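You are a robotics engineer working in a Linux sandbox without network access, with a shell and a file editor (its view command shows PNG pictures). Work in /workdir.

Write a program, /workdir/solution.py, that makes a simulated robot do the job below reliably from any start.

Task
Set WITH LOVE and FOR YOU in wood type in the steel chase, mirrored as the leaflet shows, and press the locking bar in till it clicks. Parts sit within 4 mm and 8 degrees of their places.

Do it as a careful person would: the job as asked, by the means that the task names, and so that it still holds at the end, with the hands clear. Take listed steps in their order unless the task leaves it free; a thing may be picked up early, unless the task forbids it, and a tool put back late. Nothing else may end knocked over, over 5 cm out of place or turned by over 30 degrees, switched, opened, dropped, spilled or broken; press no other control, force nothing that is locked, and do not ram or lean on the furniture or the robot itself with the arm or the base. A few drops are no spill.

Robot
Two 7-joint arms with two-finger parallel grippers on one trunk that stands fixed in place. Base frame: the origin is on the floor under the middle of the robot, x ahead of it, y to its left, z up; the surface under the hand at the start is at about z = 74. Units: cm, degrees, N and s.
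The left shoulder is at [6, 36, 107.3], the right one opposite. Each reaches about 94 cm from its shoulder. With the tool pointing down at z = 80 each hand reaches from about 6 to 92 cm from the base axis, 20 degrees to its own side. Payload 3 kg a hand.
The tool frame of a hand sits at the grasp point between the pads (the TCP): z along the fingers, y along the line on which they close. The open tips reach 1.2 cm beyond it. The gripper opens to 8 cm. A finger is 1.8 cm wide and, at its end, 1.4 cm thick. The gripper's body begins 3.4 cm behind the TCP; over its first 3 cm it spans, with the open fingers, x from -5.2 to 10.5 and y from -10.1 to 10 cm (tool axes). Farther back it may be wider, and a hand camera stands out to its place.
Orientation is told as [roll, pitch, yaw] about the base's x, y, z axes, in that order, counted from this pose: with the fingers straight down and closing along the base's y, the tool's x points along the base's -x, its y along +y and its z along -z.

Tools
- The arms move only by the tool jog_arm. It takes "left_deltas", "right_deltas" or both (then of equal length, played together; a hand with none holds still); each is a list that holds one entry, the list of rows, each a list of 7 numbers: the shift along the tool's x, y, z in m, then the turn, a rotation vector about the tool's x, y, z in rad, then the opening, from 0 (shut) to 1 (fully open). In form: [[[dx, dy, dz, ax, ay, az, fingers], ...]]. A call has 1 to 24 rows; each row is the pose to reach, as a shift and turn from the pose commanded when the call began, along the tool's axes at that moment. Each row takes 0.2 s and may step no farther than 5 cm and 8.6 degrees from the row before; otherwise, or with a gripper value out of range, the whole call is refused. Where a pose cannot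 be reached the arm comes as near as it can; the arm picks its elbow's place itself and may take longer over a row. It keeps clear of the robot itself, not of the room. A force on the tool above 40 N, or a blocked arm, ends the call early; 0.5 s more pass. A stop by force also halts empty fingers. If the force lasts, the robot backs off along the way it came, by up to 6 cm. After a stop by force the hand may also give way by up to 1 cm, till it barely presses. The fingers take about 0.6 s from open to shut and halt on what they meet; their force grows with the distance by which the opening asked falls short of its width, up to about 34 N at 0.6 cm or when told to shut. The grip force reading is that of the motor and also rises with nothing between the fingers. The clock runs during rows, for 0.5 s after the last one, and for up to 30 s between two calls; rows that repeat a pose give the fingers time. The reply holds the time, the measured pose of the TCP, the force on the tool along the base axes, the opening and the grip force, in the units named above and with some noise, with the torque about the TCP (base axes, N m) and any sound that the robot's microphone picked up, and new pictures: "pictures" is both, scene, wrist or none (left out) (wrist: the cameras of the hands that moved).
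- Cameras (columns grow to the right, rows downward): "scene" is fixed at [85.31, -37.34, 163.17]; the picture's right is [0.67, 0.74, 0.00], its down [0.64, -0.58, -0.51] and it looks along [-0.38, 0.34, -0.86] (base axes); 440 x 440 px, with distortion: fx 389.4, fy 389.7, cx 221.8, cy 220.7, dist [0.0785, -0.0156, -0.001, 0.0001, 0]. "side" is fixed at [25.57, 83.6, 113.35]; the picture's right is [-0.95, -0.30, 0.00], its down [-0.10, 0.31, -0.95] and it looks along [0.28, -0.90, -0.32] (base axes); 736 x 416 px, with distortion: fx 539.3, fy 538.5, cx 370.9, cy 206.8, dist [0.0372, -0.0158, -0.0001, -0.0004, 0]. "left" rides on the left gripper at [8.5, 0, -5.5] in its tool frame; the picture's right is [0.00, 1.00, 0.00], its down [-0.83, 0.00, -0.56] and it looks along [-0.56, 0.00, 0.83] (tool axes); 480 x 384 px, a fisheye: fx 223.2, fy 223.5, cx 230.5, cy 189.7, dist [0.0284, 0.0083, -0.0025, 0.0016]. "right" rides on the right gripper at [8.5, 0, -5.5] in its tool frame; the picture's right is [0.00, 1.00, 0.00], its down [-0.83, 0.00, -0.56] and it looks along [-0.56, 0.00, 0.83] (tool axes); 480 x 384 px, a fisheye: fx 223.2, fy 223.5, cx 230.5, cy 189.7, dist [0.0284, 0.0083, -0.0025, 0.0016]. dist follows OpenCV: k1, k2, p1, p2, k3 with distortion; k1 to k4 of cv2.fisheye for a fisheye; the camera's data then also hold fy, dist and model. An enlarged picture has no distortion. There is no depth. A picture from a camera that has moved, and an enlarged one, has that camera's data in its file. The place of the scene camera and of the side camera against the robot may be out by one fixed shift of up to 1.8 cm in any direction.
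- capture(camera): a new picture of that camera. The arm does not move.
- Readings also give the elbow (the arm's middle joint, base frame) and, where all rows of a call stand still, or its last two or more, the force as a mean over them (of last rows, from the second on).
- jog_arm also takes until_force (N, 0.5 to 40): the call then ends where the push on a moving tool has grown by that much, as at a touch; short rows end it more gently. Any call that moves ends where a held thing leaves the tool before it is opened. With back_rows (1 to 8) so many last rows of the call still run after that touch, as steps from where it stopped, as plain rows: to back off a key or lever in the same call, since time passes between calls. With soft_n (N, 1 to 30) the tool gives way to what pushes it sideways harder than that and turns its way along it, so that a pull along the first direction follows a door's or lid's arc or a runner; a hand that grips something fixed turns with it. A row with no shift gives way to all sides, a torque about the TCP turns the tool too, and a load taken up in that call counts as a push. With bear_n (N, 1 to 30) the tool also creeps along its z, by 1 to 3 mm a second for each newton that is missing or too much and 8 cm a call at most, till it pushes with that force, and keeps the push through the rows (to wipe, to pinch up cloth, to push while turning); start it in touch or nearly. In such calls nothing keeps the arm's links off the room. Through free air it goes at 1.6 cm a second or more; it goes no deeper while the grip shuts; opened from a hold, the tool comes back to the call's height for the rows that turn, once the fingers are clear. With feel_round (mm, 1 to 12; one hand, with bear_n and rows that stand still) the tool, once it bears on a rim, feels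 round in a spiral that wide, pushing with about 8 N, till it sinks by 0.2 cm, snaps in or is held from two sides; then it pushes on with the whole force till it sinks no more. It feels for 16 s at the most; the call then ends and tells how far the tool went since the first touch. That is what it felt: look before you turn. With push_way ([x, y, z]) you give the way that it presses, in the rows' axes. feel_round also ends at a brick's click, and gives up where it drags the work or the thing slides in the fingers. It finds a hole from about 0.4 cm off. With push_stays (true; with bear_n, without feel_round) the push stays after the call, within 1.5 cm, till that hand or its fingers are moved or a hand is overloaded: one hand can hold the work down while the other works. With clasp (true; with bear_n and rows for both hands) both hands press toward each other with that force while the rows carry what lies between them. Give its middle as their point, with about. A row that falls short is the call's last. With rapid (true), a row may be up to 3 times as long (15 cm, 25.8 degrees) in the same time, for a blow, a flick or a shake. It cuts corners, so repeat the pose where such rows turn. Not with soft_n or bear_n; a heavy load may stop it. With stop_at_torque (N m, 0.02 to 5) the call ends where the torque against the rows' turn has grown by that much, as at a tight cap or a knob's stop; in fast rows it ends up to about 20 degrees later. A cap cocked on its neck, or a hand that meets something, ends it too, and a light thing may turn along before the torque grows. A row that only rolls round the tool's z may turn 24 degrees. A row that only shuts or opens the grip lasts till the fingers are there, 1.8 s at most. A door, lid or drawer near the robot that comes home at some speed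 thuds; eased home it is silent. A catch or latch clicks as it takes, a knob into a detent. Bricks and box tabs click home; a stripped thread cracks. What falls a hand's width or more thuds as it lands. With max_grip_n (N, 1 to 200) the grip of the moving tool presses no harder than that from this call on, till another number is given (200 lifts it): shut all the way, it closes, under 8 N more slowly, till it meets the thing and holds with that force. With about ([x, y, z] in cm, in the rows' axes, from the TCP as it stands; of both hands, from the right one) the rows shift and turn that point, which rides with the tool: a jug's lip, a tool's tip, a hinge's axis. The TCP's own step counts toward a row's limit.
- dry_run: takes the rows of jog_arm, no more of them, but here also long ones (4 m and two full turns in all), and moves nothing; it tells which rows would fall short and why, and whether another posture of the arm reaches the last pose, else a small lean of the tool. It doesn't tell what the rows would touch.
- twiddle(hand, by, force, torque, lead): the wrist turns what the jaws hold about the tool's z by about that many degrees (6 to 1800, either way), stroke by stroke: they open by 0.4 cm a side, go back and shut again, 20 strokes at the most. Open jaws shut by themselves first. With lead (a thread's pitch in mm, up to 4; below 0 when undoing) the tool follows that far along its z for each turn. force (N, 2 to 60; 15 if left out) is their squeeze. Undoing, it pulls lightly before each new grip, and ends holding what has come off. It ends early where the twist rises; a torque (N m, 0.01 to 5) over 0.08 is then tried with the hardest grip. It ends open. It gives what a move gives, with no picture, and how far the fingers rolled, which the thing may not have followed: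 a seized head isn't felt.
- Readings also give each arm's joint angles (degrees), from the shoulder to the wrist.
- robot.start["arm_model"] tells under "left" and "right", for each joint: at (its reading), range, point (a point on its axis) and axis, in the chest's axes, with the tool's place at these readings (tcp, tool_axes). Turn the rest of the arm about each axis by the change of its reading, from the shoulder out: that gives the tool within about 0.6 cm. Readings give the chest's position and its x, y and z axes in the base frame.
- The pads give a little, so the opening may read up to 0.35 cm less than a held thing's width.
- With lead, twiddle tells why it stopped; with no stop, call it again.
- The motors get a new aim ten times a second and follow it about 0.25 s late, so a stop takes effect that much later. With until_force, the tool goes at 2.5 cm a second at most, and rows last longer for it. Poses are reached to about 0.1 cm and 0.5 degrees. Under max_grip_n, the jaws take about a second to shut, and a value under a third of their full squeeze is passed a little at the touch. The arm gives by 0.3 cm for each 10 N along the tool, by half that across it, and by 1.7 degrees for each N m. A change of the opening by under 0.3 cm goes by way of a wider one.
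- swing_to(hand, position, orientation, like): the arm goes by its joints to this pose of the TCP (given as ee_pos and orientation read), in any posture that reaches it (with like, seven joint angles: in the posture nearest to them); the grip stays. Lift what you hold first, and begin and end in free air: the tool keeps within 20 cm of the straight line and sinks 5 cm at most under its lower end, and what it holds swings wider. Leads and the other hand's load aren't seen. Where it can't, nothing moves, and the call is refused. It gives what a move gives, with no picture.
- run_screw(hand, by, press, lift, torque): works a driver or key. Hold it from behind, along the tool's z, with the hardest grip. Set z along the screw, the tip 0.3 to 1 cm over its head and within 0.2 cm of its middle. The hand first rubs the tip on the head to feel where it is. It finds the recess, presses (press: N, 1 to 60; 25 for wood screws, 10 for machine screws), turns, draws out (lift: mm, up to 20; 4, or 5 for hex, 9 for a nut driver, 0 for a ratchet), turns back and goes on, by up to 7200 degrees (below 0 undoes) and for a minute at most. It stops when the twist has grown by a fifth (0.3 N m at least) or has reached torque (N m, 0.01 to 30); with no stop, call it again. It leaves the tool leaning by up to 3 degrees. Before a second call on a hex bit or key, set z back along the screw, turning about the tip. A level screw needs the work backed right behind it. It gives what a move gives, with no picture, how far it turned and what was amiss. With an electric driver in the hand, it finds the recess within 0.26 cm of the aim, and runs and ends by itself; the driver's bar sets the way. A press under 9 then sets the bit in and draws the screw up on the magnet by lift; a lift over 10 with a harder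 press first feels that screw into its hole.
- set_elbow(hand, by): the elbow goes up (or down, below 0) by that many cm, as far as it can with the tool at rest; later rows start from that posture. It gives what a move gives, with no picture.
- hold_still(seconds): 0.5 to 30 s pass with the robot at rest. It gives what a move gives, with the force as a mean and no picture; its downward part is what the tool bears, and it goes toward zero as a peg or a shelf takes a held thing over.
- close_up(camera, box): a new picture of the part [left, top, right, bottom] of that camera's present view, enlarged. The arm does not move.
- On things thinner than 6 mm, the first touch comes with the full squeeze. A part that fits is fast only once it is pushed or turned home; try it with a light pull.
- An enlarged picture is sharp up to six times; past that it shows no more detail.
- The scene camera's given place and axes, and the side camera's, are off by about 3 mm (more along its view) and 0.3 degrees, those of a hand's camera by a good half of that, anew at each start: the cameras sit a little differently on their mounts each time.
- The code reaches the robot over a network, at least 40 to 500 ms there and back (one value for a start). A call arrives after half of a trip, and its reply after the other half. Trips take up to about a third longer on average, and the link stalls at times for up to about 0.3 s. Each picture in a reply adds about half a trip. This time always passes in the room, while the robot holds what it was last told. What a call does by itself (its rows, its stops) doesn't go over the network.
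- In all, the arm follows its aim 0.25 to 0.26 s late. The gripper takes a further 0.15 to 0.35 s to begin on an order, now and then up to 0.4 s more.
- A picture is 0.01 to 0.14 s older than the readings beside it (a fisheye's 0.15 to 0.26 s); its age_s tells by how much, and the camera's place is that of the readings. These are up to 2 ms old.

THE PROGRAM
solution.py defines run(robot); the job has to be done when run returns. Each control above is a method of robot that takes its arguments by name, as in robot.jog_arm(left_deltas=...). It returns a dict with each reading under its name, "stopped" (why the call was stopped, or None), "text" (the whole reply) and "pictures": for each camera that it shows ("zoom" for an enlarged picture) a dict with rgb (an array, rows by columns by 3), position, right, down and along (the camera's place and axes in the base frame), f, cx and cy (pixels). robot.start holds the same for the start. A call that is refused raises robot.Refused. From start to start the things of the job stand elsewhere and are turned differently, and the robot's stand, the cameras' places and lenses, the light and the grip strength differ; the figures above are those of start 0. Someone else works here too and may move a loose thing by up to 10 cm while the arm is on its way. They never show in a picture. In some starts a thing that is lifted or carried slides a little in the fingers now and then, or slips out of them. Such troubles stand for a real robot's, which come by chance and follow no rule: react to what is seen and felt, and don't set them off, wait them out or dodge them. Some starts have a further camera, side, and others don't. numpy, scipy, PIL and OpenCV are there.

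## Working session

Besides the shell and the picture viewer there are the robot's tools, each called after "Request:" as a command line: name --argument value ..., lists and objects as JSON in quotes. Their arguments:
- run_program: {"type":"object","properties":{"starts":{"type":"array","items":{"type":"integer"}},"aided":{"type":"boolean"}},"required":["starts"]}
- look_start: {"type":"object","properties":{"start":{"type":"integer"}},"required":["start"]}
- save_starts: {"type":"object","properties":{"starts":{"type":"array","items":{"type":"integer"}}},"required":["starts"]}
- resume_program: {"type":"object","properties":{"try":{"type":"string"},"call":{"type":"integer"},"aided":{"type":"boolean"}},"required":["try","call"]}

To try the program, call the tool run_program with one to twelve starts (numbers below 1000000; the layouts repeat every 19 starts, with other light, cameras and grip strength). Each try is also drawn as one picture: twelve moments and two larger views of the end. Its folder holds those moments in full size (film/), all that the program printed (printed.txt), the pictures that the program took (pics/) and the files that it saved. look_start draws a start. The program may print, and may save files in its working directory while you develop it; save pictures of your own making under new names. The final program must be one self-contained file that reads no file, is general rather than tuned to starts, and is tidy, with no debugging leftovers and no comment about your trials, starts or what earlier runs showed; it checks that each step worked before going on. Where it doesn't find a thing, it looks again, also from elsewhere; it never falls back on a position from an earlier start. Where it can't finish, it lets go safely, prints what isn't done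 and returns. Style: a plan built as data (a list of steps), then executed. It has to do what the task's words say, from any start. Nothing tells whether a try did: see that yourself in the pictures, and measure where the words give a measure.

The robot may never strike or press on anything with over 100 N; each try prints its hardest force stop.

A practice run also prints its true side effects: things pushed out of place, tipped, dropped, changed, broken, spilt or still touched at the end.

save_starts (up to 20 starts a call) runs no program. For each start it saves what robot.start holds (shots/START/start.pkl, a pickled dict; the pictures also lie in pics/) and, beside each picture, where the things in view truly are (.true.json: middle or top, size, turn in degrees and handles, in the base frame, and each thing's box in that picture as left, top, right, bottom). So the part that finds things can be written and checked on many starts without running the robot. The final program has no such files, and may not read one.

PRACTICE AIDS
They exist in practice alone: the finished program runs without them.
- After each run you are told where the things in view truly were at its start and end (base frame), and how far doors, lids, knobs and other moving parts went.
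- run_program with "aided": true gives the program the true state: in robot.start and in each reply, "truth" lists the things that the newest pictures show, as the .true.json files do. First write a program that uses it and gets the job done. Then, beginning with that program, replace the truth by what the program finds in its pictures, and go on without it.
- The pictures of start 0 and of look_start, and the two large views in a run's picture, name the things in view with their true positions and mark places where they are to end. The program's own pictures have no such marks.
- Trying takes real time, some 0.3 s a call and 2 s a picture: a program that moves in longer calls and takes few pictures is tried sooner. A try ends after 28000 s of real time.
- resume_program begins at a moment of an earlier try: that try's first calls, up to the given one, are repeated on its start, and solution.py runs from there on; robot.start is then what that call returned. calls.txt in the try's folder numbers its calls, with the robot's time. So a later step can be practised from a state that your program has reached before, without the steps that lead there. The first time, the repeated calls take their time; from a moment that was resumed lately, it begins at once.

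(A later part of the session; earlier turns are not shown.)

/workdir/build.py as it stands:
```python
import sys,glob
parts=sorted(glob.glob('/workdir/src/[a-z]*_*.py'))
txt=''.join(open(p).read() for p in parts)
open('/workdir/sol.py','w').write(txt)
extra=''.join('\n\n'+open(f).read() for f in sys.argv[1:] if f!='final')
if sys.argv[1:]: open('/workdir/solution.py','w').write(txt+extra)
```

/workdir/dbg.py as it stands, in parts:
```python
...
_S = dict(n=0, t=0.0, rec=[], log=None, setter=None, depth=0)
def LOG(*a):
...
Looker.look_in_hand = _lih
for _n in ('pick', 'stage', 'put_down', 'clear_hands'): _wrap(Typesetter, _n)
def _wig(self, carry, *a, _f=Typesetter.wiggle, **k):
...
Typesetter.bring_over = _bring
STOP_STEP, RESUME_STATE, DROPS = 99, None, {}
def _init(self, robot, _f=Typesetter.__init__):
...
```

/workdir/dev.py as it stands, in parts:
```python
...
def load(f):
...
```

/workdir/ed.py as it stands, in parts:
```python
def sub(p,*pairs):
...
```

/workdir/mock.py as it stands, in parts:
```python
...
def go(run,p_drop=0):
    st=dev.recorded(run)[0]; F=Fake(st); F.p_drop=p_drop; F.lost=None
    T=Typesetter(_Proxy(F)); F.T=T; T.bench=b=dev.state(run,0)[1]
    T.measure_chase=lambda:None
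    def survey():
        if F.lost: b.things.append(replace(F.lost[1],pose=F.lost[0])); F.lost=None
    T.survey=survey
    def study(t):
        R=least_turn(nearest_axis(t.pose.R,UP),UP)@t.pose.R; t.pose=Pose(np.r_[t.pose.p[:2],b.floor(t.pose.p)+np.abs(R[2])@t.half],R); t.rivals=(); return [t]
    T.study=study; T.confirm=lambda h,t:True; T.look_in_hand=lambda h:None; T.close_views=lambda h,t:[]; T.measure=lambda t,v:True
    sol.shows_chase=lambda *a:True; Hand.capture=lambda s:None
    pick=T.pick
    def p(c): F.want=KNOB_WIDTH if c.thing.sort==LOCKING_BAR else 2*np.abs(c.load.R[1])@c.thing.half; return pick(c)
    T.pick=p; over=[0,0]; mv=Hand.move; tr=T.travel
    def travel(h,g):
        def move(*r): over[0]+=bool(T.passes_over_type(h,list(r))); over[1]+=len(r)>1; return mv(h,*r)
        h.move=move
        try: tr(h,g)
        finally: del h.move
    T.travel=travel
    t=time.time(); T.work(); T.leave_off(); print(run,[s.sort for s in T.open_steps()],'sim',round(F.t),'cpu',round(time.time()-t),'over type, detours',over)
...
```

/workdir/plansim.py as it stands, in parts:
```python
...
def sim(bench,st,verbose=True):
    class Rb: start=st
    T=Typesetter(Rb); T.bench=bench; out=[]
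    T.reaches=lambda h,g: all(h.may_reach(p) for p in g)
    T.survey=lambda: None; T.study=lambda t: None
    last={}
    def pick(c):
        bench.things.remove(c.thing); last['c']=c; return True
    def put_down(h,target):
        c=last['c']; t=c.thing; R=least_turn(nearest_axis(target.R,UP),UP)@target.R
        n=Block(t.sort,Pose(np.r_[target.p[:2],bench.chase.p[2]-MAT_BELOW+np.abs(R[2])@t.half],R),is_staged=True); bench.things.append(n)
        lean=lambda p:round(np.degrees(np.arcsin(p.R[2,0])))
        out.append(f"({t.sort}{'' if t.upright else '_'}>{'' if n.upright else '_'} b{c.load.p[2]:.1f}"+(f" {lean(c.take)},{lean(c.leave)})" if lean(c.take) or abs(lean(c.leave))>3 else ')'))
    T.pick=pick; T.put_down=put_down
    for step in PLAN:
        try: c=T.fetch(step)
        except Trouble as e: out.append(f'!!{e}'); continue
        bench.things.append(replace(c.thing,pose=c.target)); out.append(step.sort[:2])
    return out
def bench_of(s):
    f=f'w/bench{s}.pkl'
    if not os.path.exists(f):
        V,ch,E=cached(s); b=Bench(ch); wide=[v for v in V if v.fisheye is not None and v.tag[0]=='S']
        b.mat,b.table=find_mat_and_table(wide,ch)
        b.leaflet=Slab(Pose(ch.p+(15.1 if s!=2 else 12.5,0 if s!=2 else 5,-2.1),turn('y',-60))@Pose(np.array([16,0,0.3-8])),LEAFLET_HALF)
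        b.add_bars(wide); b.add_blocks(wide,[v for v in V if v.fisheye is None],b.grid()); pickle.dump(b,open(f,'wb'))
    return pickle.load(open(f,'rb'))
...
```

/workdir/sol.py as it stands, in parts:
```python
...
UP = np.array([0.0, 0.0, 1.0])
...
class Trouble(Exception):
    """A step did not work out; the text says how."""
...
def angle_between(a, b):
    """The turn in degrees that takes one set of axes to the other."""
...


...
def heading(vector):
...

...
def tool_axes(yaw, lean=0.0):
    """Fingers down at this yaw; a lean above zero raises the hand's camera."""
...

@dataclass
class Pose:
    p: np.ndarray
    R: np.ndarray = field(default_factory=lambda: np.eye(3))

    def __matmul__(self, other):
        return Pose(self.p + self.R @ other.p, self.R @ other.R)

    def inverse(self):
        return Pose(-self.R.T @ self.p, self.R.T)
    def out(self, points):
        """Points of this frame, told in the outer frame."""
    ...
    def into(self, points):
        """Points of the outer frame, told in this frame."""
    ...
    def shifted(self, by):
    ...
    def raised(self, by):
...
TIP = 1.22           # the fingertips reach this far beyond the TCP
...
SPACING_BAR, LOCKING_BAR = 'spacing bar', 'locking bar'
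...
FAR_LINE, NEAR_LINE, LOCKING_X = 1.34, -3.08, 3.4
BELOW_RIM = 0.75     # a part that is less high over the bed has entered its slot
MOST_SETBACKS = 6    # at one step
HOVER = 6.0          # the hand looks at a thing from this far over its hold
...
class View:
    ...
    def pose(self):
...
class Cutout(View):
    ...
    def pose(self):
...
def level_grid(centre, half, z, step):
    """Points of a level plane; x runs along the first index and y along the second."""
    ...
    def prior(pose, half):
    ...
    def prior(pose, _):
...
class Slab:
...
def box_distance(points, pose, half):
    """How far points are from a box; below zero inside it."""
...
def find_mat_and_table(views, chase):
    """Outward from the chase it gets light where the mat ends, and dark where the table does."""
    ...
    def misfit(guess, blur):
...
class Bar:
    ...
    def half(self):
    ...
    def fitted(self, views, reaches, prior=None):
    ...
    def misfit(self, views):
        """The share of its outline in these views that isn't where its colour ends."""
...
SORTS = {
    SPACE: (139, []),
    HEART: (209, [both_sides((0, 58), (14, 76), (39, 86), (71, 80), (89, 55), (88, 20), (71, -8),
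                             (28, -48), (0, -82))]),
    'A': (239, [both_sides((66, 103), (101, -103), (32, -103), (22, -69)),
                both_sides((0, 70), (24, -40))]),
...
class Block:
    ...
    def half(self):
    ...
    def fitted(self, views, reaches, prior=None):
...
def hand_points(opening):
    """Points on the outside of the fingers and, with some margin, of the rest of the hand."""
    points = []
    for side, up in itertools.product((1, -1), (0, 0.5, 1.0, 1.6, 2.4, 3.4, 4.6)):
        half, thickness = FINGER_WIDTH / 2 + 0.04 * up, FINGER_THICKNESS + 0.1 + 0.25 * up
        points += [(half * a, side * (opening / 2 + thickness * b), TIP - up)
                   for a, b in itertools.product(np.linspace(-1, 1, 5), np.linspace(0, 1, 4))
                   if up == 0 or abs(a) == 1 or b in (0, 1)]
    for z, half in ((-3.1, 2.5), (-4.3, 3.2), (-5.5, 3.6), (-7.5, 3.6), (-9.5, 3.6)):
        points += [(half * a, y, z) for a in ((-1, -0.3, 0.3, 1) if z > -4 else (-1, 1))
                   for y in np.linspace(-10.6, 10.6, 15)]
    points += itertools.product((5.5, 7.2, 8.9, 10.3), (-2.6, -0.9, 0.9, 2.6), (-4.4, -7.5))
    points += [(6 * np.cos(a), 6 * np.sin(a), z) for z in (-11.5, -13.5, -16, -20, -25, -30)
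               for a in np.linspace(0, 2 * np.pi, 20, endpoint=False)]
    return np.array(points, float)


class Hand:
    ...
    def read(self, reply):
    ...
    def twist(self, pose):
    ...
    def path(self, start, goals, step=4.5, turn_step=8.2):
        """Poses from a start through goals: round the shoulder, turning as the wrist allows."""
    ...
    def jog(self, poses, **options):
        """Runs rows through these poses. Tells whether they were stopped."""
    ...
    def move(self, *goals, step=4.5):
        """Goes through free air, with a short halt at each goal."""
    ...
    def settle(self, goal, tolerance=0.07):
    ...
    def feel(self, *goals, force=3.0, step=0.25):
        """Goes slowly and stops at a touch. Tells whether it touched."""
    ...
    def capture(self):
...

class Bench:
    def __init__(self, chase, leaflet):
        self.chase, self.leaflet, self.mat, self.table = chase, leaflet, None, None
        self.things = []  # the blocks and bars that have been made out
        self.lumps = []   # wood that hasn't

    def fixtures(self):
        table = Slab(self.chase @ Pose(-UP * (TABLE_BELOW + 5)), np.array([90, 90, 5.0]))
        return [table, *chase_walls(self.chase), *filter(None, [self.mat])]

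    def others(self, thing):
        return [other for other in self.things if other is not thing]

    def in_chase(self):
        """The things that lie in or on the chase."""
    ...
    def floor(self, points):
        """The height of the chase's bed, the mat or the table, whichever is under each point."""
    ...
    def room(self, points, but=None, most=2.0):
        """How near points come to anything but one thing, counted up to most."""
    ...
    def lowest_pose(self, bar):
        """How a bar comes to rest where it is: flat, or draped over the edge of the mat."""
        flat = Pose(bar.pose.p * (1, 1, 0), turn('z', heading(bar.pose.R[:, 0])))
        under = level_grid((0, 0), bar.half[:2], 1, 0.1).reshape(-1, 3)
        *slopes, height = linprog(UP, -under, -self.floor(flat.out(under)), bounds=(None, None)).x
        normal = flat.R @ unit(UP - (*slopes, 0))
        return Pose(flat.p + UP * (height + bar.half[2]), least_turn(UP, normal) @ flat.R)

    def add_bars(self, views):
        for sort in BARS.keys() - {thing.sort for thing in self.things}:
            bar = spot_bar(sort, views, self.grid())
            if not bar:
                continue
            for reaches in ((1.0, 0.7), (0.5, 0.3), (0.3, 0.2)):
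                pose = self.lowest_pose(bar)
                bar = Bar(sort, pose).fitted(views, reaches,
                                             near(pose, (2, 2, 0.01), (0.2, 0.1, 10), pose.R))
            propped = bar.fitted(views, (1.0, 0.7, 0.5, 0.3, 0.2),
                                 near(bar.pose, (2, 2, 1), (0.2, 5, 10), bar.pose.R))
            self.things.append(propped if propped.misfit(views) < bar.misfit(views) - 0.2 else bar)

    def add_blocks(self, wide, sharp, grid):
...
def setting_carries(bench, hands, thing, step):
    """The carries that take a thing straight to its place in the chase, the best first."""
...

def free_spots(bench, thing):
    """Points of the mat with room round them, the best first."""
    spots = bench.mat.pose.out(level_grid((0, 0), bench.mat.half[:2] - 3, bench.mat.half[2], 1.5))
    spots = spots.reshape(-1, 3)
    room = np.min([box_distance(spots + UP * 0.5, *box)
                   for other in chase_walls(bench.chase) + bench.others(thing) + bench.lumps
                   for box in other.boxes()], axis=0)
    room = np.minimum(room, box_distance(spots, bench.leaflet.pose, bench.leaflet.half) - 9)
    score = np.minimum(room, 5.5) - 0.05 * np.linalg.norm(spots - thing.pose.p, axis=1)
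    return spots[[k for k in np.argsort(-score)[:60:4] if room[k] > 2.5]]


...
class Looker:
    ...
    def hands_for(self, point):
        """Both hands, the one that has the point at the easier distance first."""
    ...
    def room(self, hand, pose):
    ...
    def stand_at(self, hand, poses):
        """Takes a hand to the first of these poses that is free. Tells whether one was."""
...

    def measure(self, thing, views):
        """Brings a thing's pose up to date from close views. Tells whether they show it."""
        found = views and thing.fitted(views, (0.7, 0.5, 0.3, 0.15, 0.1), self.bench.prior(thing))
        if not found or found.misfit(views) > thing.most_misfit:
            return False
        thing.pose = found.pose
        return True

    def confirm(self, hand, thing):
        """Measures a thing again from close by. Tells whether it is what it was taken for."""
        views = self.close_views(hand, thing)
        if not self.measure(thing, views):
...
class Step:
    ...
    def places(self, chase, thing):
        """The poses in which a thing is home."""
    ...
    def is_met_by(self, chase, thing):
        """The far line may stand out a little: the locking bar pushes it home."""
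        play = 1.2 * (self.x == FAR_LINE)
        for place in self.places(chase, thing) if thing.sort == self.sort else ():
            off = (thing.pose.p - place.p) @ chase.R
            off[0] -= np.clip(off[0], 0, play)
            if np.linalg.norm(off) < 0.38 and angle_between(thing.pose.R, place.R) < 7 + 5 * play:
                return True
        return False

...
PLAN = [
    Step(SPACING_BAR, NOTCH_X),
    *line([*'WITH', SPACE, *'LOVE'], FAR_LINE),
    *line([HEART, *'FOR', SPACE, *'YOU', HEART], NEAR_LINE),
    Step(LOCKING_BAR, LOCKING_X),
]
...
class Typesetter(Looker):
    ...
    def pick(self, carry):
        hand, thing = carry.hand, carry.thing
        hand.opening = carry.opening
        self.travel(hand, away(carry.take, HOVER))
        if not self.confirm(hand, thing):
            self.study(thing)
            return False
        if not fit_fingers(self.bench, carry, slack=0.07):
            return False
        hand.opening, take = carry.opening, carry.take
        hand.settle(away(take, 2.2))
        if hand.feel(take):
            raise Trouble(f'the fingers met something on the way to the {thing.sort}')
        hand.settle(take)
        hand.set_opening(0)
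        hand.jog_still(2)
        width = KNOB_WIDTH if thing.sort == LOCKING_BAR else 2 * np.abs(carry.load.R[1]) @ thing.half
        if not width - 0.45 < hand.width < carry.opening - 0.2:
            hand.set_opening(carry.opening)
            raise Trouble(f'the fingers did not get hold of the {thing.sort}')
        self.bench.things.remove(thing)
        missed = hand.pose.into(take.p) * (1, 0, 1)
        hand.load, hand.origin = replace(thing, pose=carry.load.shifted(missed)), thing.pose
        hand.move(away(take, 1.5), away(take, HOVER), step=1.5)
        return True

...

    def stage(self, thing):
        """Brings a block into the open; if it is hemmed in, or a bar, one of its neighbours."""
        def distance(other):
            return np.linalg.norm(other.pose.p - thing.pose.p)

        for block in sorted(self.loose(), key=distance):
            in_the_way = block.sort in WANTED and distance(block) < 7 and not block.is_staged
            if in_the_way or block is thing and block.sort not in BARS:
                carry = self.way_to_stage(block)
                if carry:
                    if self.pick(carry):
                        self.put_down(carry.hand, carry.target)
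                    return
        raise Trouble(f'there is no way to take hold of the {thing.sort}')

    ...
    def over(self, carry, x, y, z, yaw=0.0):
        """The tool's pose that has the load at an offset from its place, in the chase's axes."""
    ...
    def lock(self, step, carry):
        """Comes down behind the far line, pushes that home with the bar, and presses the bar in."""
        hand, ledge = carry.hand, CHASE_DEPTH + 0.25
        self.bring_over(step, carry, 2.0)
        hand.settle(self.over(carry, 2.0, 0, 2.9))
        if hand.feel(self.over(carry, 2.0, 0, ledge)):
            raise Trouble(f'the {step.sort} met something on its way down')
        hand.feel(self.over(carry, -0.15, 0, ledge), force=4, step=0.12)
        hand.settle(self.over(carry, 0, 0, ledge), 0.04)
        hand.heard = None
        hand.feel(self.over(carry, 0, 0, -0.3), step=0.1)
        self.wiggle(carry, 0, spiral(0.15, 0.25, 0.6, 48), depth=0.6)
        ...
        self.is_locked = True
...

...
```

```bash
cd /workdir; export OMP_NUM_THREADS=1; python3 - <<'E'
from ed import sub
sub('src/i_bench.py','''        under = level_grid((0, 0), bar.half[:2], 1, 0.1).reshape(-1, 3)''','''        under = level_grid((0, 0), bar.half[:2] - 0.4, 1, 0.1).reshape(-1, 3)''',
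'''            self.things.append(propped if propped.misfit(views) < bar.misfit(views) - 0.2 else bar)
''','''            is_higher = propped.pose.p[2] > bar.pose.p[2] + 0.3
            self.things.append(min([bar] + [propped] * is_higher.item(), key=lambda b: b.misfit(views)))
''')
sub('src/i_bench.py','''            is_higher = propped.pose.p[2] > bar.pose.p[2] + 0.3
            self.things.append(min([bar] + [propped] * is_higher.item(), key=lambda b: b.misfit(views)))
''','''            if propped.pose.p[2] > bar.pose.p[2] + 0.3 and propped.misfit(views) < bar.misfit(views):
                bar = propped
            self.things.append(bar)
''')
sub('src/h_hand.py','''    for z, half in ((-3.1, 2.5), (-4.3, 3.2), (-5.5, 3.6), (-7.5, 3.6), (-9.5, 3.6)):
        points += [(half * a, y, z) for a in ((-1, -0.3, 0.3, 1) if z > -4 else (-1, 1))
                   for y in np.linspace(-10.6, 10.6, 15)]
''','''    palm = [(3.6, -9.5), (3.6, -7.5), (3.6, -5.5), (3.2, -4.3), (2.5, -3.1), (0.8, -3.1), (-0.8, -3.1),
            (-2.5, -3.1), (-3.5, -4.3), (-4.5, -5.3), (-5.4, -6.3), (-5.7, -7.8), (-5.8, -9.5)]
    points += [(x, y, z) for x, z in palm for y in np.linspace(-10.6, 10.6, 15)]
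''')
sub('src/l_set.py','''        if hand.feel(take):
            raise''','''        if hand.feel(take):
            hand.awkward.append(take)
            raise''',
'''        play = 1.2 * (self.x == FAR_LINE)
        for place in self.places(chase, thing) if thing.sort == self.sort else ():
            off = (thing.pose.p - place.p) @ chase.R
            off[0] -= np.clip(off[0], 0, play)
            if np.linalg.norm(off) < 0.38 and angle_between(thing.pose.R, place.R) < 7 + 5 * play:
                return True
''','''        play, askew = (FAR_PLAY, 13) if self.x == FAR_LINE else ((0, 0), 7)
        for place in self.places(chase, thing) if thing.sort == self.sort else ():
            off = (thing.pose.p - place.p) @ chase.R
            off[0] -= np.clip(off[0], *play)
            if np.linalg.norm(off) < 0.38 and angle_between(thing.pose.R, place.R) < askew:
                return True
''',
'''        hand.feel(self.over(carry, -0.15, 0, ledge), force=4, step=0.12)
''','''        hand.feel(self.over(carry, -0.08, 0, ledge), force=4, step=0.12)
        for block in self.bench.in_chase():
            stands_out = self.bench.chase.into(block.pose.p)[0] - FAR_LINE - FAR_PLAY[0]
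            block.pose = block.pose.shifted(-self.bench.chase.R[:, 0] * max(stands_out, 0))
''',
'''    def stage(self, thing):
        """Brings a block into the open; if it is hemmed in, or a bar, one of its neighbours."""
        def distance(other):
            return np.linalg.norm(other.pose.p - thing.pose.p)

''','''    def draw_out(self, bar):
        """Bears on the spacing bar with shut fingers and draws it to where it can be taken."""
        hand = self.hands_for(bar.pose.p)[0]
        way = next(ways_to_draw(self.bench, self.hands, bar, PLAN[0]), None)
        overs = [Pose(bar.pose.p + UP * HOVER, tool_axes(heading(bar.pose.R[:, 0]) + side))
                 for side in (90, -90)]
        hand.opening = 0
        if way is None or not self.stand_at(hand, sorted(overs, key=lambda p: abs(hand.twist(p)))):
            return False
        self.confirm(hand, bar)
        top = Pose(bar.pose.p + UP * (bar.half[2] + TIP), hand.aim.R)
        hand.settle(top.raised(1.5))
        if not hand.feel(top.raised(-0.5)):
            raise Trouble(f'the {bar.sort} was not felt')
        start = hand.aim
        hand.jog([start] * 4 + hand.path(start, [start.shifted(way)], step=0.25), bear_n=6)
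        hand.move(hand.aim.raised(HOVER - 2), step=0.6)
        bar.pose = bar.pose.shifted(way)
        self.confirm(hand, bar)
        return True

    def stage(self, thing):
        """Brings a thing into the open or, if that can't be done, one of its neighbours."""
        def distance(other):
            return box_distance(other.pose.p, thing.pose, thing.half)

        if thing.sort == SPACING_BAR and self.draw_out(thing):
            return
''','''distance(block) < 7 and''','''distance(block) < 6 and''')
sub('src/b_const.py','''BELOW_RIM =''','''FAR_PLAY = (-0.2, 1.7)  # the far line is set with room for the fingers, and pushed home at the end
BELOW_RIM =''')
sub('src/j_ways.py','''def free_spots(''','''def ways_to_draw(bench, hands, bar, step):
    """Sideways shifts of a bar, over a free and level floor, after which it can be taken."""
    rest = replace(bench, things=bench.others(bar))
    for far, side in itertools.product((2, 3.5), (1, -1)):
        strip = level_grid((0, side * (bar.half[1] + far / 2)), (bar.half[0], far / 2), 0, 0.5)
        swept, way = bar.pose.out(strip.reshape(-1, 3)), bar.pose.R[:, 1] * side * far
        on_table = box_distance(swept, bench.table.pose, bench.table.half).max() < -1
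        drawn = replace(bar, pose=bar.pose.shifted(way))
        if on_table and np.ptp(bench.floor(swept)) == 0 and rest.room(swept) > 0.3:
            if any(setting_carries(rest, hands, drawn, step)):
                yield way


def free_spots(''')
sub('src/i_bench.py','''class Bench:
    def __init__(self, chase, leaflet):
        self.chase, self.leaflet, self.mat, self.table = chase, leaflet, None, None
        self.things = []  # the blocks and bars that have been made out
        self.lumps = []   # wood that hasn't
''','''@dataclass
class Bench:
    chase: Pose
    leaflet: Slab
    mat: Slab = None
    table: Slab = None
    things: list = field(default_factory=list)  # the blocks and bars that have been made out
    lumps: list = field(default_factory=list)   # wood that hasn't
''')
sub('src/k_work.py','''    def measure(self, thing, views):
        """Brings a thing's pose up to date from close views. Tells whether they show it."""
        found = views and thing.fitted(views, (0.7, 0.5, 0.3, 0.15, 0.1), self.bench.prior(thing))
        if not found or found.misfit(views) > thing.most_misfit:
            return False
        thing.pose = found.pose
        return True
''','''    def measure(self, thing, views):
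        """Brings a thing's pose up to date from close views. Tells whether they show it."""
        may_slide = thing in self.bench.in_chase() and thing.sort in SORTS
        for shift in (0, 0.8, -0.8, 1.5) if may_slide else (0,):
            guess = replace(thing, pose=thing.pose.shifted(self.bench.chase.R[:, 0] * shift))
            found = views and guess.fitted(views, (0.7, 0.5, 0.3, 0.15, 0.1), self.bench.prior(guess))
            if found and found.misfit(views) < thing.most_misfit:
                thing.pose = found.pose
                return True
        return False
''')
sub('plansim.py','''    T.pick=pick;''','''    def draw_out(bar):
        w=next(ways_to_draw(bench,T.hands,bar,PLAN[0]),None)
        if w is None: return False
        bar.pose=bar.pose.shifted(w); out.append(f'(draw {w.round(1)})'); return True
    T.draw_out=draw_out
    T.pick=pick;''','''b=Bench(ch); wide''','''b=Bench(ch,None); wide''','''        b.mat,b.table=find_mat_and_table(wide,ch)
''','''        b.mat,b.table=find_mat_and_table(wide,ch)
''')
E
python3 build.py; python3 - <<'E'
import pickle,sol
from dev import *
from sol import *
for s in range(10):
    try: b=pickle.load(open(f'w/bench{s}.pkl','rb'))
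    except Exception as e: print(s,e); continue
    print(s,len(b.things),b.table is not None, b.leaflet.half)
E
(for s in 4 5 2; do rm -f w/bench$s.pkl; done; python3 plansim.py 4 5 2 > w/p1.txt 2>&1 &  python3 plansim.py 014_start0 014_start3 014_start6 014_start9 1 7 8; wait; cat w/p1.txt)
```

```text
0 19 False [22.5 23.   2. ]
1 22 True [16.  22.5  8. ]
2 [Errno 2] No such file or directory: 'w/bench2.pkl'
3 [Errno 2] No such file or directory: 'w/bench3.pkl'
4 21 True [16.  22.5  8. ]
5 21 True [16.  22.5  8. ]
6 20 True [16.  22.5  8. ]
7 19 True [16.  22.5  8. ]
8 21 True [16.  22.5  8. ]
9 21 True [16.  22.5  8. ]
014_start0 21 0 2s sp W I T (H> b0.8 0,27) H (I_>_ b1.1 -15,-15) (I_> b1.1 -30,50) (U_>_ b1.4 -15,-15) (U_> b1.1 50,-30) !!no space was found L O V E he F O R !!no space was found Y O U he lo
014_start3 22 0 1s sp W I (T> b0.5) T H sp L O V (E> b0.5) E he F O R sp (Y> b0.5) Y (O> b0.8 0,-31) O (U> b0.5) U he lo
014_start6 22 0 1s sp (W> b2.4 15,32) W I T H sp (L> b0.5) L O V (E> b0.8 0,-18) E he F O R sp Y (O_> b0.8 50,-30) O U he lo
014_start9 22 0 1s sp (W> b0.8 0,-22) W I (T_> b0.8 -30,50) T H sp (L_> b1.1 50,-30) L O V E he F O (O_> b1.1 -30,50) !!no R was found sp Y O U (heart> b0.5) he lo
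1 22 10 1s sp W I T (R> b1.4) !!no H was found sp L O V E he (F> b0.5) F O R (space> b0.5) sp (Y> b0.5) Y (O> b0.5) O U he lo
7 19 13 1s sp (R_>_ b0.8) (R_> b1.1 -30,50) (L_>_ b0.5) (L_> b0.8 -25,50) !!no W was found I !!no T was found H sp L O V E he !!no F was found O R (space> b0.5) sp (Y> b0.8 0,25) Y !!no O was found !!no U was found he lo
8 21 12 6s sp (W> b0.5) W (T_> b1.1 50,-30) (T_>_ b1.4) (T_> b1.1 50,-30) (R_>_ b2.0 -15,-15) (R_>_ b0.5) (R_> b1.1 -25,50) (O_> b1.1 -30,50) !!no I was found T !!no H was found (space> b1.4 30,30) (space> b0.5) sp L O V (E> b0.5) E he F O R sp (Y> b0.5) Y O (U> b0.5) U he lo
Traceback (most recent call last):
  File "/workdir/plansim.py", line 34, in <module>
    else: b=bench_of(int(a)); st=pickle.load(open(f'shots/{a}/start.pkl','rb'))
            ~~~~~~~~^^^^^^^^
  File "/workdir/plansim.py", line 26, in bench_of
    V,ch,E=cached(s); b=Bench(ch); wide=[v for v in V if v.fisheye is not None and v.tag[0]=='S']
                        ~~~~~^^^^
TypeError: Bench.__init__() missing 1 required positional argument: 'leaflet'Traceback (most recent call last):
  File "<stdin>", line 125, in <module>
  File "/workdir/ed.py", line 3, in sub
    t=open(p).read()
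      ~~~~^^^
FileNotFoundError: [Errno 2] No such file or directory: '/workdir/src/plansim.py'
```

```bash
cd /workdir; export OMP_NUM_THREADS=1; cat ed.py; python3 - <<'E'
s=open('plansim.py').read()
s=s.replace('''    T.pick=pick;''','''    def draw_out(bar):
        w=next(ways_to_draw(bench,T.hands,bar,PLAN[0]),None)
        if w is None: return False
        bar.pose=bar.pose.shifted(w); out.append(f'(draw {w.round(1)})'); return True
    T.draw_out=draw_out
    T.pick=pick;''').replace('b=Bench(ch); wide','b=Bench(ch,None); wide')
open('plansim.py','w').write(s)
s=open('dbg.py').read()
s=s.replace("for _n in ('pick', 'stage',","for _n in ('draw_out', 'pick', 'stage',")
s=s.replace("STOP_STEP, RESUME_STATE, DROPS = 99, None, {}","""STOP_STEP, RESUME_STATE, DROPS, FILM = 99, None, {}, ()
def _film(name):
    f = getattr(Hand, name)
    def g(self, *a, **k):
        r = f(self, *a, **k)
        if _S.get('k') in FILM and _S.get('film') and not _S.get('in_film'):
            self.robot.hold_still(seconds=0.5); self.capture(); LOG('FILM', name, self.pose.p, self.width, self.force)
        return r
    setattr(Hand, name, g)
for _n in ('feel', 'set_opening', 'move'): _film(_n)
def _sb(self, *a, _f=Typesetter.set_block):
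    _S['film'] = True
    try: _f(self, *a)
    finally: _S['film'] = False
Typesetter.set_block = _sb""")
open('dbg.py','w').write(s)
E
python3 plansim.py 4; grep -n "FAR_PLAY" src/*.py | wc -l; grep -n "may_slide" src/*.py | wc -l
```

```text
def sub(p,*pairs):
    p='/workdir/src/'+p if '/' not in p else p
    t=open(p).read()
    for a,b in zip(pairs[::2],pairs[1::2]):
        assert t.count(a)==1,(p,a,t.count(a))
        t=t.replace(a,b)
    open(p,'w').write(t)
4 21 1 1s (draw [-2.   0.1  0. ]) sp (W> b1.1) W I T H sp L O (S_>_ b0.5) (S_> b1.1 50,-30) !!no V was found (S> b0.8 0,19) !!no E was found (heart> b0.5) he (F> b0.5) F O !!no R was found sp (Y> b0.5) Y O U he lo
3
2
```

```bash
cd /workdir; export OMP_NUM_THREADS=1; echo "STOP_STEP=99; FILM=(11,12,13,14,15,16)" > w/opt.py; python3 build.py dbg.py w/opt.py; sed -i 's/sol.shows_chase=lambda \*a:True;/sol.FILM=(); sol.DROPS={}; sol.shows_chase=lambda *a:True;/' mock.py; python3 mock.py 012_start6 012_start9:0.03 2>&1 | tail -4
```

```text
Trouble: the O slipped out of the fingers.
Trouble: the O slipped out of the fingers.
Trouble: the U slipped out of the fingers.
012_start9 [] sim 1054 cpu 5 over type, detours [0, 7]
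```

Request:
run_program --starts '[4,5,28,38]'

```text
start 4: the program ran to its end; ended at 1210 s after 869 calls; force stops 0; side effects: none; picture: runs/015_start4/film.png
truly, at the start (base frame, cm): spacing bar middle [39.2, -25.1, 74.6], turned 88.0 degrees; letter w block middle [71.4, 24.6, 75.2], turned -151.0 degrees; letter i block middle [43.0, -32.1, 76.1], turned 109.0 degrees; letter t block middle [64.1, -39.8, 75.2], turned -69.0 degrees; letter h block middle [54.9, 11.6, 76.1], turned 10.0 degrees; space block middle [45.5, 11.6, 75.9], turned 100.0 degrees; letter l block middle [44.6, -42.4, 75.2], turned -54.0 degrees; letter o block middle [44.3, 19.8, 76.1], turned -46.0 degrees; letter v block middle [71.0, -23.0, 75.1], turned 10.0 degrees; letter e block middle [70.2, -2.5, 75.2], turned -67.0 degrees; heart block middle [67.2, -11.5, 76.1], turned 114.0 degrees; letter f block middle [71.0, -31.3, 75.2], turned -72.0 degrees; letter o block middle [44.7, 31.5, 75.2], turned -120.0 degrees; letter r block middle [39.1, 10.7, 75.7], turned -56.0 degrees; space block middle [60.4, -33.9, 75.9], turned -56.0 degrees; letter y block middle [61.6, 29.9, 75.2], turned 142.0 degrees
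truly, at the end (base frame, cm): spacing bar middle [50.6, -20.2, 75.5], turned -70.0 degrees; letter w block middle [71.4, 24.6, 75.2], turned -151.0 degrees; letter i block middle [43.0, -32.1, 76.1], turned 109.0 degrees; letter t block middle [64.1, -39.8, 75.2], turned -69.0 degrees; letter h block middle [54.9, 11.6, 76.1], turned 10.0 degrees; space block middle [45.5, 11.6, 75.9], turned 100.0 degrees; letter l block middle [44.6, -42.4, 75.2], turned -54.0 degrees; letter o block middle [44.3, 19.8, 76.1], turned -46.0 degrees; letter v block middle [71.0, -23.0, 75.1], turned 10.0 degrees; letter e block middle [70.2, -2.5, 75.2], turned -67.0 degrees; heart block middle [67.2, -11.5, 76.1], turned 114.0 degrees; letter f block middle [71.0, -31.3, 75.2], turned -72.0 degrees; letter o block middle [44.7, 31.5, 75.2], turned -120.0 degrees; letter r block middle [39.0, 10.7, 75.6], turned -58.0 degrees; space block middle [60.4, -33.9, 75.9], turned -56.0 degrees; letter y block middle [61.6, 29.9, 75.2], turned 142.0 degrees
Trouble: the chase is not where it was.
Trouble: the spacing bar does not go down into the chase.
Trouble: the spacing bar does not go down into the chase.
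Trouble: the spacing bar does not go down into the chase.
Trouble: the spacing bar does not go down into the chase.
Trouble: the spacing bar does not go down into the chase.
Trouble: the spacing bar does not go down into the chase.
Not in place: spacing bar, W, I, T, H, space, L, O, V, E, heart, F, O, R, space, Y, O, U, heart, locking bar.

start 5: the program ran to its end; ended at 1151 s after 838 calls; force stops 0; side effects: none; picture: runs/015_start5/film.png
truly, at the start (base frame, cm): spacing bar middle [52.9, 0.5, 75.5], turned -89.0 degrees; letter w block middle [63.8, 25.0, 76.1], turned -179.0 degrees; letter i block middle [43.7, -35.1, 75.2], turned 35.0 degrees; letter t block middle [59.1, -31.5, 75.7], turned -151.0 degrees; letter h block middle [73.0, 7.8, 76.1], turned -106.0 degrees; space block middle [42.1, -17.2, 75.0], turned -57.0 degrees; letter l block middle [67.8, -15.4, 76.1], turned -15.0 degrees; letter o block middle [72.4, -1.6, 76.1], turned 76.0 degrees; letter v block middle [69.1, -35.0, 75.2], turned 85.0 degrees; letter e block middle [69.9, 26.5, 76.1], turned 153.0 degrees; heart block middle [58.1, -35.9, 75.2], turned 32.0 degrees; letter f block middle [75.3, -27.4, 75.2], turned 12.0 degrees; letter o block middle [55.6, 17.4, 76.1], turned -137.0 degrees; letter r block middle [68.7, 37.9, 75.2], turned 38.0 degrees; space block middle [74.5, -35.6, 75.0], turned -10.0 degrees; letter y block middle [43.2, 21.0, 75.2], turned -61.0 degrees
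truly, at the end (base frame, cm): spacing bar middle [49.8, -10.9, 75.5], turned 70.0 degrees; letter w block middle [63.8, 25.0, 76.1], turned -179.0 degrees; letter i block middle [43.7, -35.1, 75.2], turned 35.0 degrees; letter t block middle [59.1, -31.7, 75.6], turned -153.0 degrees; letter h block middle [73.0, 7.8, 76.1], turned -106.0 degrees; space block middle [42.1, -17.2, 75.0], turned -57.0 degrees; letter l block middle [67.8, -15.4, 76.1], turned -15.0 degrees; letter o block middle [72.4, -1.5, 76.1], turned 76.0 degrees; letter v block middle [69.1, -35.0, 75.2], turned 85.0 degrees; letter e block middle [69.9, 26.5, 76.1], turned 153.0 degrees; heart block middle [58.1, -35.9, 75.2], turned 32.0 degrees; letter f block middle [75.3, -27.4, 75.2], turned 12.0 degrees; letter o block middle [55.6, 17.4, 76.1], turned -137.0 degrees; letter r block middle [68.7, 37.9, 75.2], turned 38.0 degrees; space block middle [74.5, -35.6, 75.0], turned -10.0 degrees; letter y block middle [43.2, 21.0, 75.2], turned -61.0 degrees
Trouble: the spacing bar does not go down into the chase.
Trouble: the spacing bar does not go down into the chase.
Trouble: the spacing bar does not go down into the chase.
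Trouble: the spacing bar does not go down into the chase.
Trouble: the spacing bar does not go down into the chase.
Trouble: the spacing bar does not go down into the chase.
Trouble: the spacing bar does not go down into the chase.
Not in place: spacing bar, W, I, T, H, space, L, O, V, E, heart, F, O, R, space, Y, O, U, heart, locking bar.

start 28: the program ran to its end; ended at 1702 s after 1307 calls; force stops 0; side effects: none; picture: runs/015_start28/film.png
truly, at the start (base frame, cm): spacing bar middle [42.9, 0.5, 75.5], turned -89.0 degrees; letter w block middle [64.9, -15.0, 75.6], turned 18.0 degrees; letter i block middle [31.7, 11.9, 75.2], turned 79.0 degrees; letter t block middle [32.2, -21.9, 75.3], turned 93.0 degrees; letter h block middle [43.2, 26.1, 76.1], turned -137.0 degrees; space block middle [53.7, -26.5, 75.9], turned 121.0 degrees; letter l block middle [33.1, -27.4, 74.9], turned -110.0 degrees; letter o block middle [49.4, 33.7, 75.1], turned -122.0 degrees; letter v block middle [59.6, -36.1, 75.2], turned 17.0 degrees; letter e block middle [62.3, -3.7, 76.1], turned 174.0 degrees; heart block middle [66.6, -28.6, 75.2], turned 26.0 degrees; letter f block middle [44.5, -16.5, 76.1], turned 167.0 degrees; letter o block middle [65.4, 24.1, 75.2], turned -23.0 degrees; letter r block middle [36.4, 20.2, 76.1], turned -170.0 degrees; space block middle [45.4, -21.1, 75.9], turned -81.0 degrees; letter y block middle [55.0, 16.0, 76.1], turned 118.0 degrees
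truly, at the end (base frame, cm): spacing bar middle [52.3, 0.5, 75.8], turned -90.0 degrees; letter w block middle [54.5, -7.2, 76.4], turned -89.0 degrees; letter i block middle [54.5, -4.9, 76.4], turned 91.0 degrees; letter t block middle [54.5, -3.2, 76.4], turned -89.0 degrees; letter h block middle [54.5, -1.1, 76.4], turned -89.0 degrees; space block middle [54.5, 0.7, 76.2], turned -89.0 degrees; letter l block middle [54.4, 2.4, 76.4], turned -89.0 degrees; letter o block middle [50.1, 4.2, 76.4], turned -90.0 degrees; letter v block middle [54.4, 6.7, 76.4], turned -89.0 degrees; letter e block middle [54.4, 8.8, 76.4], turned -90.0 degrees; heart block middle [50.1, 8.6, 76.4], turned -90.0 degrees; letter f block middle [50.1, -5.8, 76.4], turned -90.0 degrees; letter o block middle [50.1, -3.7, 76.4], turned -90.0 degrees; letter r block middle [50.2, -1.5, 76.4], turned -90.0 degrees; space block middle [50.2, 0.3, 76.2], turned -90.0 degrees; letter y block middle [50.1, 2.0, 76.4], turned -90.0 degrees
Trouble: the I does not go down into the chase.
Trouble: the heart has slid in the fingers.
Both lines are set and locked.

start 38: the program ran to its end; ended at 2257 s after 1488 calls; force stops 0; side effects: none; picture: runs/015_start38/film.png
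truly, at the start (base frame, cm): spacing bar middle [52.9, 0.5, 75.5], turned -89.0 degrees; letter w block middle [58.0, 15.4, 76.1], turned -18.0 degrees; letter i block middle [75.6, 1.2, 74.6], turned 73.0 degrees; letter t block middle [63.9, -36.2, 75.2], turned 170.0 degrees; letter h block middle [43.9, 12.5, 75.6], turned 82.0 degrees; space block middle [64.5, -32.9, 74.7], turned -150.0 degrees; letter l block middle [45.6, -15.3, 76.1], turned 113.0 degrees; letter o block middle [51.9, 36.3, 75.2], turned -180.0 degrees; letter v block middle [53.3, -32.3, 75.2], turned 10.0 degrees; letter e block middle [41.8, -2.9, 75.2], turned -118.0 degrees; heart block middle [69.9, -21.0, 76.1], turned -51.0 degrees; letter f block middle [41.5, -10.6, 75.2], turned 56.0 degrees; letter o block middle [61.5, 26.7, 76.1], turned 82.0 degrees; letter r block middle [43.2, 24.6, 75.2], turned -40.0 degrees; space block middle [75.7, -1.7, 75.0], turned 177.0 degrees; letter y block middle [41.7, 7.1, 75.2], turned -62.0 degrees
truly, at the end (base frame, cm): spacing bar middle [62.2, 0.7, 75.8], turned -90.0 degrees; letter w block middle [64.3, -7.1, 76.4], turned -90.0 degrees; letter i block middle [64.3, -4.8, 76.4], turned -90.0 degrees; letter t block middle [64.3, -3.2, 76.4], turned -90.0 degrees; letter h block middle [64.2, -1.1, 76.4], turned -90.0 degrees; space block middle [60.1, 0.3, 76.2], turned -90.0 degrees; letter l block middle [64.2, 2.4, 76.4], turned -90.0 degrees; letter o block middle [60.1, 4.2, 76.4], turned -90.0 degrees; letter v block middle [64.2, 6.7, 76.4], turned -90.0 degrees; letter e block middle [64.2, 8.9, 76.4], turned -90.0 degrees; heart block middle [60.1, 8.8, 76.4], turned -90.0 degrees; letter f block middle [60.1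, -5.7, 76.4], turned -90.0 degrees; letter o block middle [64.2, 4.5, 76.4], turned -90.0 degrees; letter r block middle [60.1, -1.4, 76.4], turned -90.0 degrees; space block middle [64.2, 0.7, 76.2], turned 90.0 degrees; letter y block middle [60.1, 2.1, 76.4], turned -90.0 degrees
Trouble: the space is not where it was.
Trouble: the V has slid in the fingers.
Trouble: the left arm does not reach where it was sent.
Both lines are set and locked.
```

```bash
cd /workdir; for s in 4 5; do grep -E 'chase |chase fit|mat ' runs/015_start$s/log.txt | head -4 | cut -c1-220; ./lg 015_start$s 'STEP 0' 24 150; done
```

```text
[   5    6.9] chase [57.75 -4.5  76.1 ] yaw0.0 lean0.0 roll0.0 leaflet slab@[88.05 -6.17 84.09] [16.  22.5  8. ] x[0.49 0.   0.87]
[  45   61.7] chase [57.09 -4.48 76.1 ] -0.12153940202399667 [(array([-0.09,  0.01,  0.05]), array([-0.17,  0.02,  0.15])), (array([-0.04,  0.09, -0.32]), array([-0.06,  0.14,  0.22]))]
[ 146  161.7] mat [-2.8   0.03 -1.65] [14.09 31.02  0.45] table [13.75 -0.    0.  ] [36.25 52.   50.  ]
[ 154  178.5]   = True spacing bar@[ 39.18 -25.16  74.6 ] tilt0 yaw88.4 in chase [-17.87 -20.71  -1.5 ] mf 0.00
146 ==== STEP 0 spacing bar [-0.94 0. ]
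146 > stage spacing bar@[ 39.15 -25. 74.6 ] yaw89.1
146 > draw_out spacing bar@[ 39.15 -25. 74.6 ] yaw89.1
151 > confirm right spacing bar@[ 39.15 -25. 74.6 ] yaw89.1
154 = True spacing bar@[ 39.18 -25.16 74.6 ] yaw88.4 in chase [-17.87 -20.71 -1.5 ] mf 0.00
158 jog {'uf': 3.0} [ 39.03 -25.16 76.42] [-0.1 0.1 -0.9] F [0. 0.8 0.4] w 0.0 STOP8
159 jog {'bear_n': 6} [ 37.17 -25.06 76.42] [ 0. -0.2 -0.9] F [ 2.4 -1.2 6.3] w 0.0 
160 > confirm right spacing bar@[ 37.18 -25.13 74.6 ] yaw88.4
163 = True spacing bar@[ 37.31 -25. 74.6 ] yaw88.7 in chase [-19.74 -20.56 -1.5 ] mf 0.00
164 > pick right spacing bar@[ 37.31 -25. 74.6 ] yaw88.7 take [ 37.28 -26. 75.5 ] yaw88.7 open2.1 leave [56.14 -5.48 76.7 ] yaw89.9
165 > confirm right spacing bar@[ 37.31 -25. 74.6 ] yaw88.7
168 = True spacing bar@[ 37.26 -25.04 74.6 ] yaw88.8 in chase [-19.78 -20.6 -1.5 ] mf 0.00
172 jog {'uf': 3.0} [ 37.25 -26.09 75.55] [ 0. 0. 88.7] F [ 0.7 0. -0.2] w 2.21 
179 in hand: moved [0.01 0.01 0.02] [ 0. -0.47 0.25] w 1.47 mf 0.0 0.0
180 !! the chase is not where it was
180 > clear_hands
180 > put_down right [ 50.58 -20.44 75.51] yaw-250.1
183 jog {'uf': 2.5} [ 50.98 -21.41 76.71] [ 0. 0.3 110.1] F [ 0.4 -0.4 0.4] w 1.47 STOP11
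188 > measure_chase
222 chase fit 10 [57.12 -4.45 76.1 ] -0.2 0.057
222 chase fit 10 [57.11 -4.47 76.1 ] -0.15 0.045
222 chase [57.09 -4.48 76.1 ] -0.12153940202399667 [(array([-0.09, 0.01, 0.05]), array([-0.17, 0.02, 0.15])), (array([-0.04, 0.09, -0.32]), array([-0.
222 > survey
243 mat [-2.8 0.03 -1.65] [14.09 31.02 0.45] table [13.75 -0. 0. ] [36.25 52. 50. ]
[   5    7.0] chase [63.25  0.25 76.1 ] yaw0.0 lean0.0 roll0.0 leaflet slab@[92.92 -0.39 83.94] [16.  22.5  8. ] x[ 0.5  -0.    0.86]
[  45   61.7] chase [62.1   0.5  76.12] 0.07041605678919052 [(array([ 0.01,  0.04, -0.06]), array([-0.12, -0.  ,  0.06])), (array([ 0.15, -0.17,  0.01]), array([ 0.19,  0.03, -0.09]))]
[ 110  117.5] mat [-2.72 -0.   -1.65] [13.99 30.96  0.45] table [13.75  0.   -0.  ] [36.25 52.   50.  ]
[ 116  124.5]  = True spacing bar@[52.95  0.49 75.52] tilt0 yaw91.3 in chase [-9.15  0.   -0.6 ] mf 0.08
110 ==== STEP 0 spacing bar [-0.94 0. ]
112 > pick left spacing bar@[52.89 0.53 75.52] yaw91.0 take [52.87 1.53 76.42] yaw-89.0 open3.2 leave [61.16 1.5 76.72] yaw-89.9
113 > confirm left spacing bar@[52.89 0.53 75.52] yaw91.0
116 = True spacing bar@[52.95 0.49 75.52] yaw91.3 in chase [-9.15 0. -0.6 ] mf 0.08
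118 jog {'uf': 3.0} [52.97 1.47 76.43] [ 0. 0.1 -88.6] F [0. 0.6 0.5] w 3.17 
125 in hand: moved [-0.05 -0. 0.03] [-0. -0.73 0.08] w 1.5 mf 0.0 0.0
130 jog {'uf': 3.0} [61.22 1.5 77.88] [ 0. 0.4 -90. ] F [ 0.2 -0.5 1.3] w 1.5 STOP8
131 wiggle from 1.14 at [ 0.06 -0.05 1.14]
132 jog {'bear_n': 4} [61.11 1.59 77.85] [ 0. 0.7 -89.4] F [0.5 0.2 3.4] w 1.5 
133 jog {'bear_n': 4} [61.06 1.56 77.85] [ 0.1 1.1 -90.3] F [1.4 1. 2.4] w 1.5 
134 jog {'bear_n': 4} [61.18 1.43 77.85] [ 0. 1.1 -89.6] F [ 0.8 -0.1 3.5] w 1.5 
135 jog {'bear_n': 4} [61.27 1.65 77.85] [ 0.1 0.9 -90. ] F [-1.1 -0.8 2.7] w 1.5 
136 jog {'bear_n': 4} [61.19 1.59 77.86] [ -0.2 0.8 -89.4] F [-1.4 0.1 3.3] w 1.5 
137 jog {'bear_n': 4} [61.16 1.38 77.88] [ 0.1 0.7 -90.4] F [-1. 1. 2.5] w 1.5 
138 jog {'bear_n': 4} [61.01 1.62 77.84] [ 0. 0.5 -90. ] F [ 0.1 -0.1 3. ] w 1.5 
139 jog {'bear_n': 4} [61.15 1.64 77.85] [ -0.1 0.5 -89.6] F [ 0.9 -0.4 2. ] w 1.5 
140 jog {'bear_n': 4} [61.18 1.42 77.84] [ 0.1 0.6 -90. ] F [0.9 1.4 2.8] w 1.5 
141 jog {'bear_n': 4} [61.2 1.47 77.84] [ 0. 0.6 -89.9] F [0. 0. 2.3] w 1.5 
142 jog {'bear_n': 4} [61.3 1.77 77.84] [ 0. 0.8 -89.6] F [-0.1 0.2 3.8] w 1.5 
143 jog {'bear_n': 4} [61.08 1.45 77.87] [ 0. 0.8 -89.8] F [-1.5 1.4 2.7] w 1.5 
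144 jog {'bear_n': 4} [61.04 1.41 77.87] [ 0.1 0.7 -90.2] F [ 0.8 -0.4 4.1] w 1.5 
145 jog {'bear_n': 4} [61.01 1.74 77.84] [ 0. 0.7 -89.4] F [ 0.4 -1. 2.7] w 1.5 
146 jog {'bear_n': 4} [61.32 1.64 77.84] [ -0.1 0.7 -90. ] F [0.2 2.1 2.6] w 1.5 
147 jog {'bear_n': 4} [61.25 1.34 77.84] [ -0.1 0.7 -90. ] F [-1.6 0.1 3.4] w 1.5 
```

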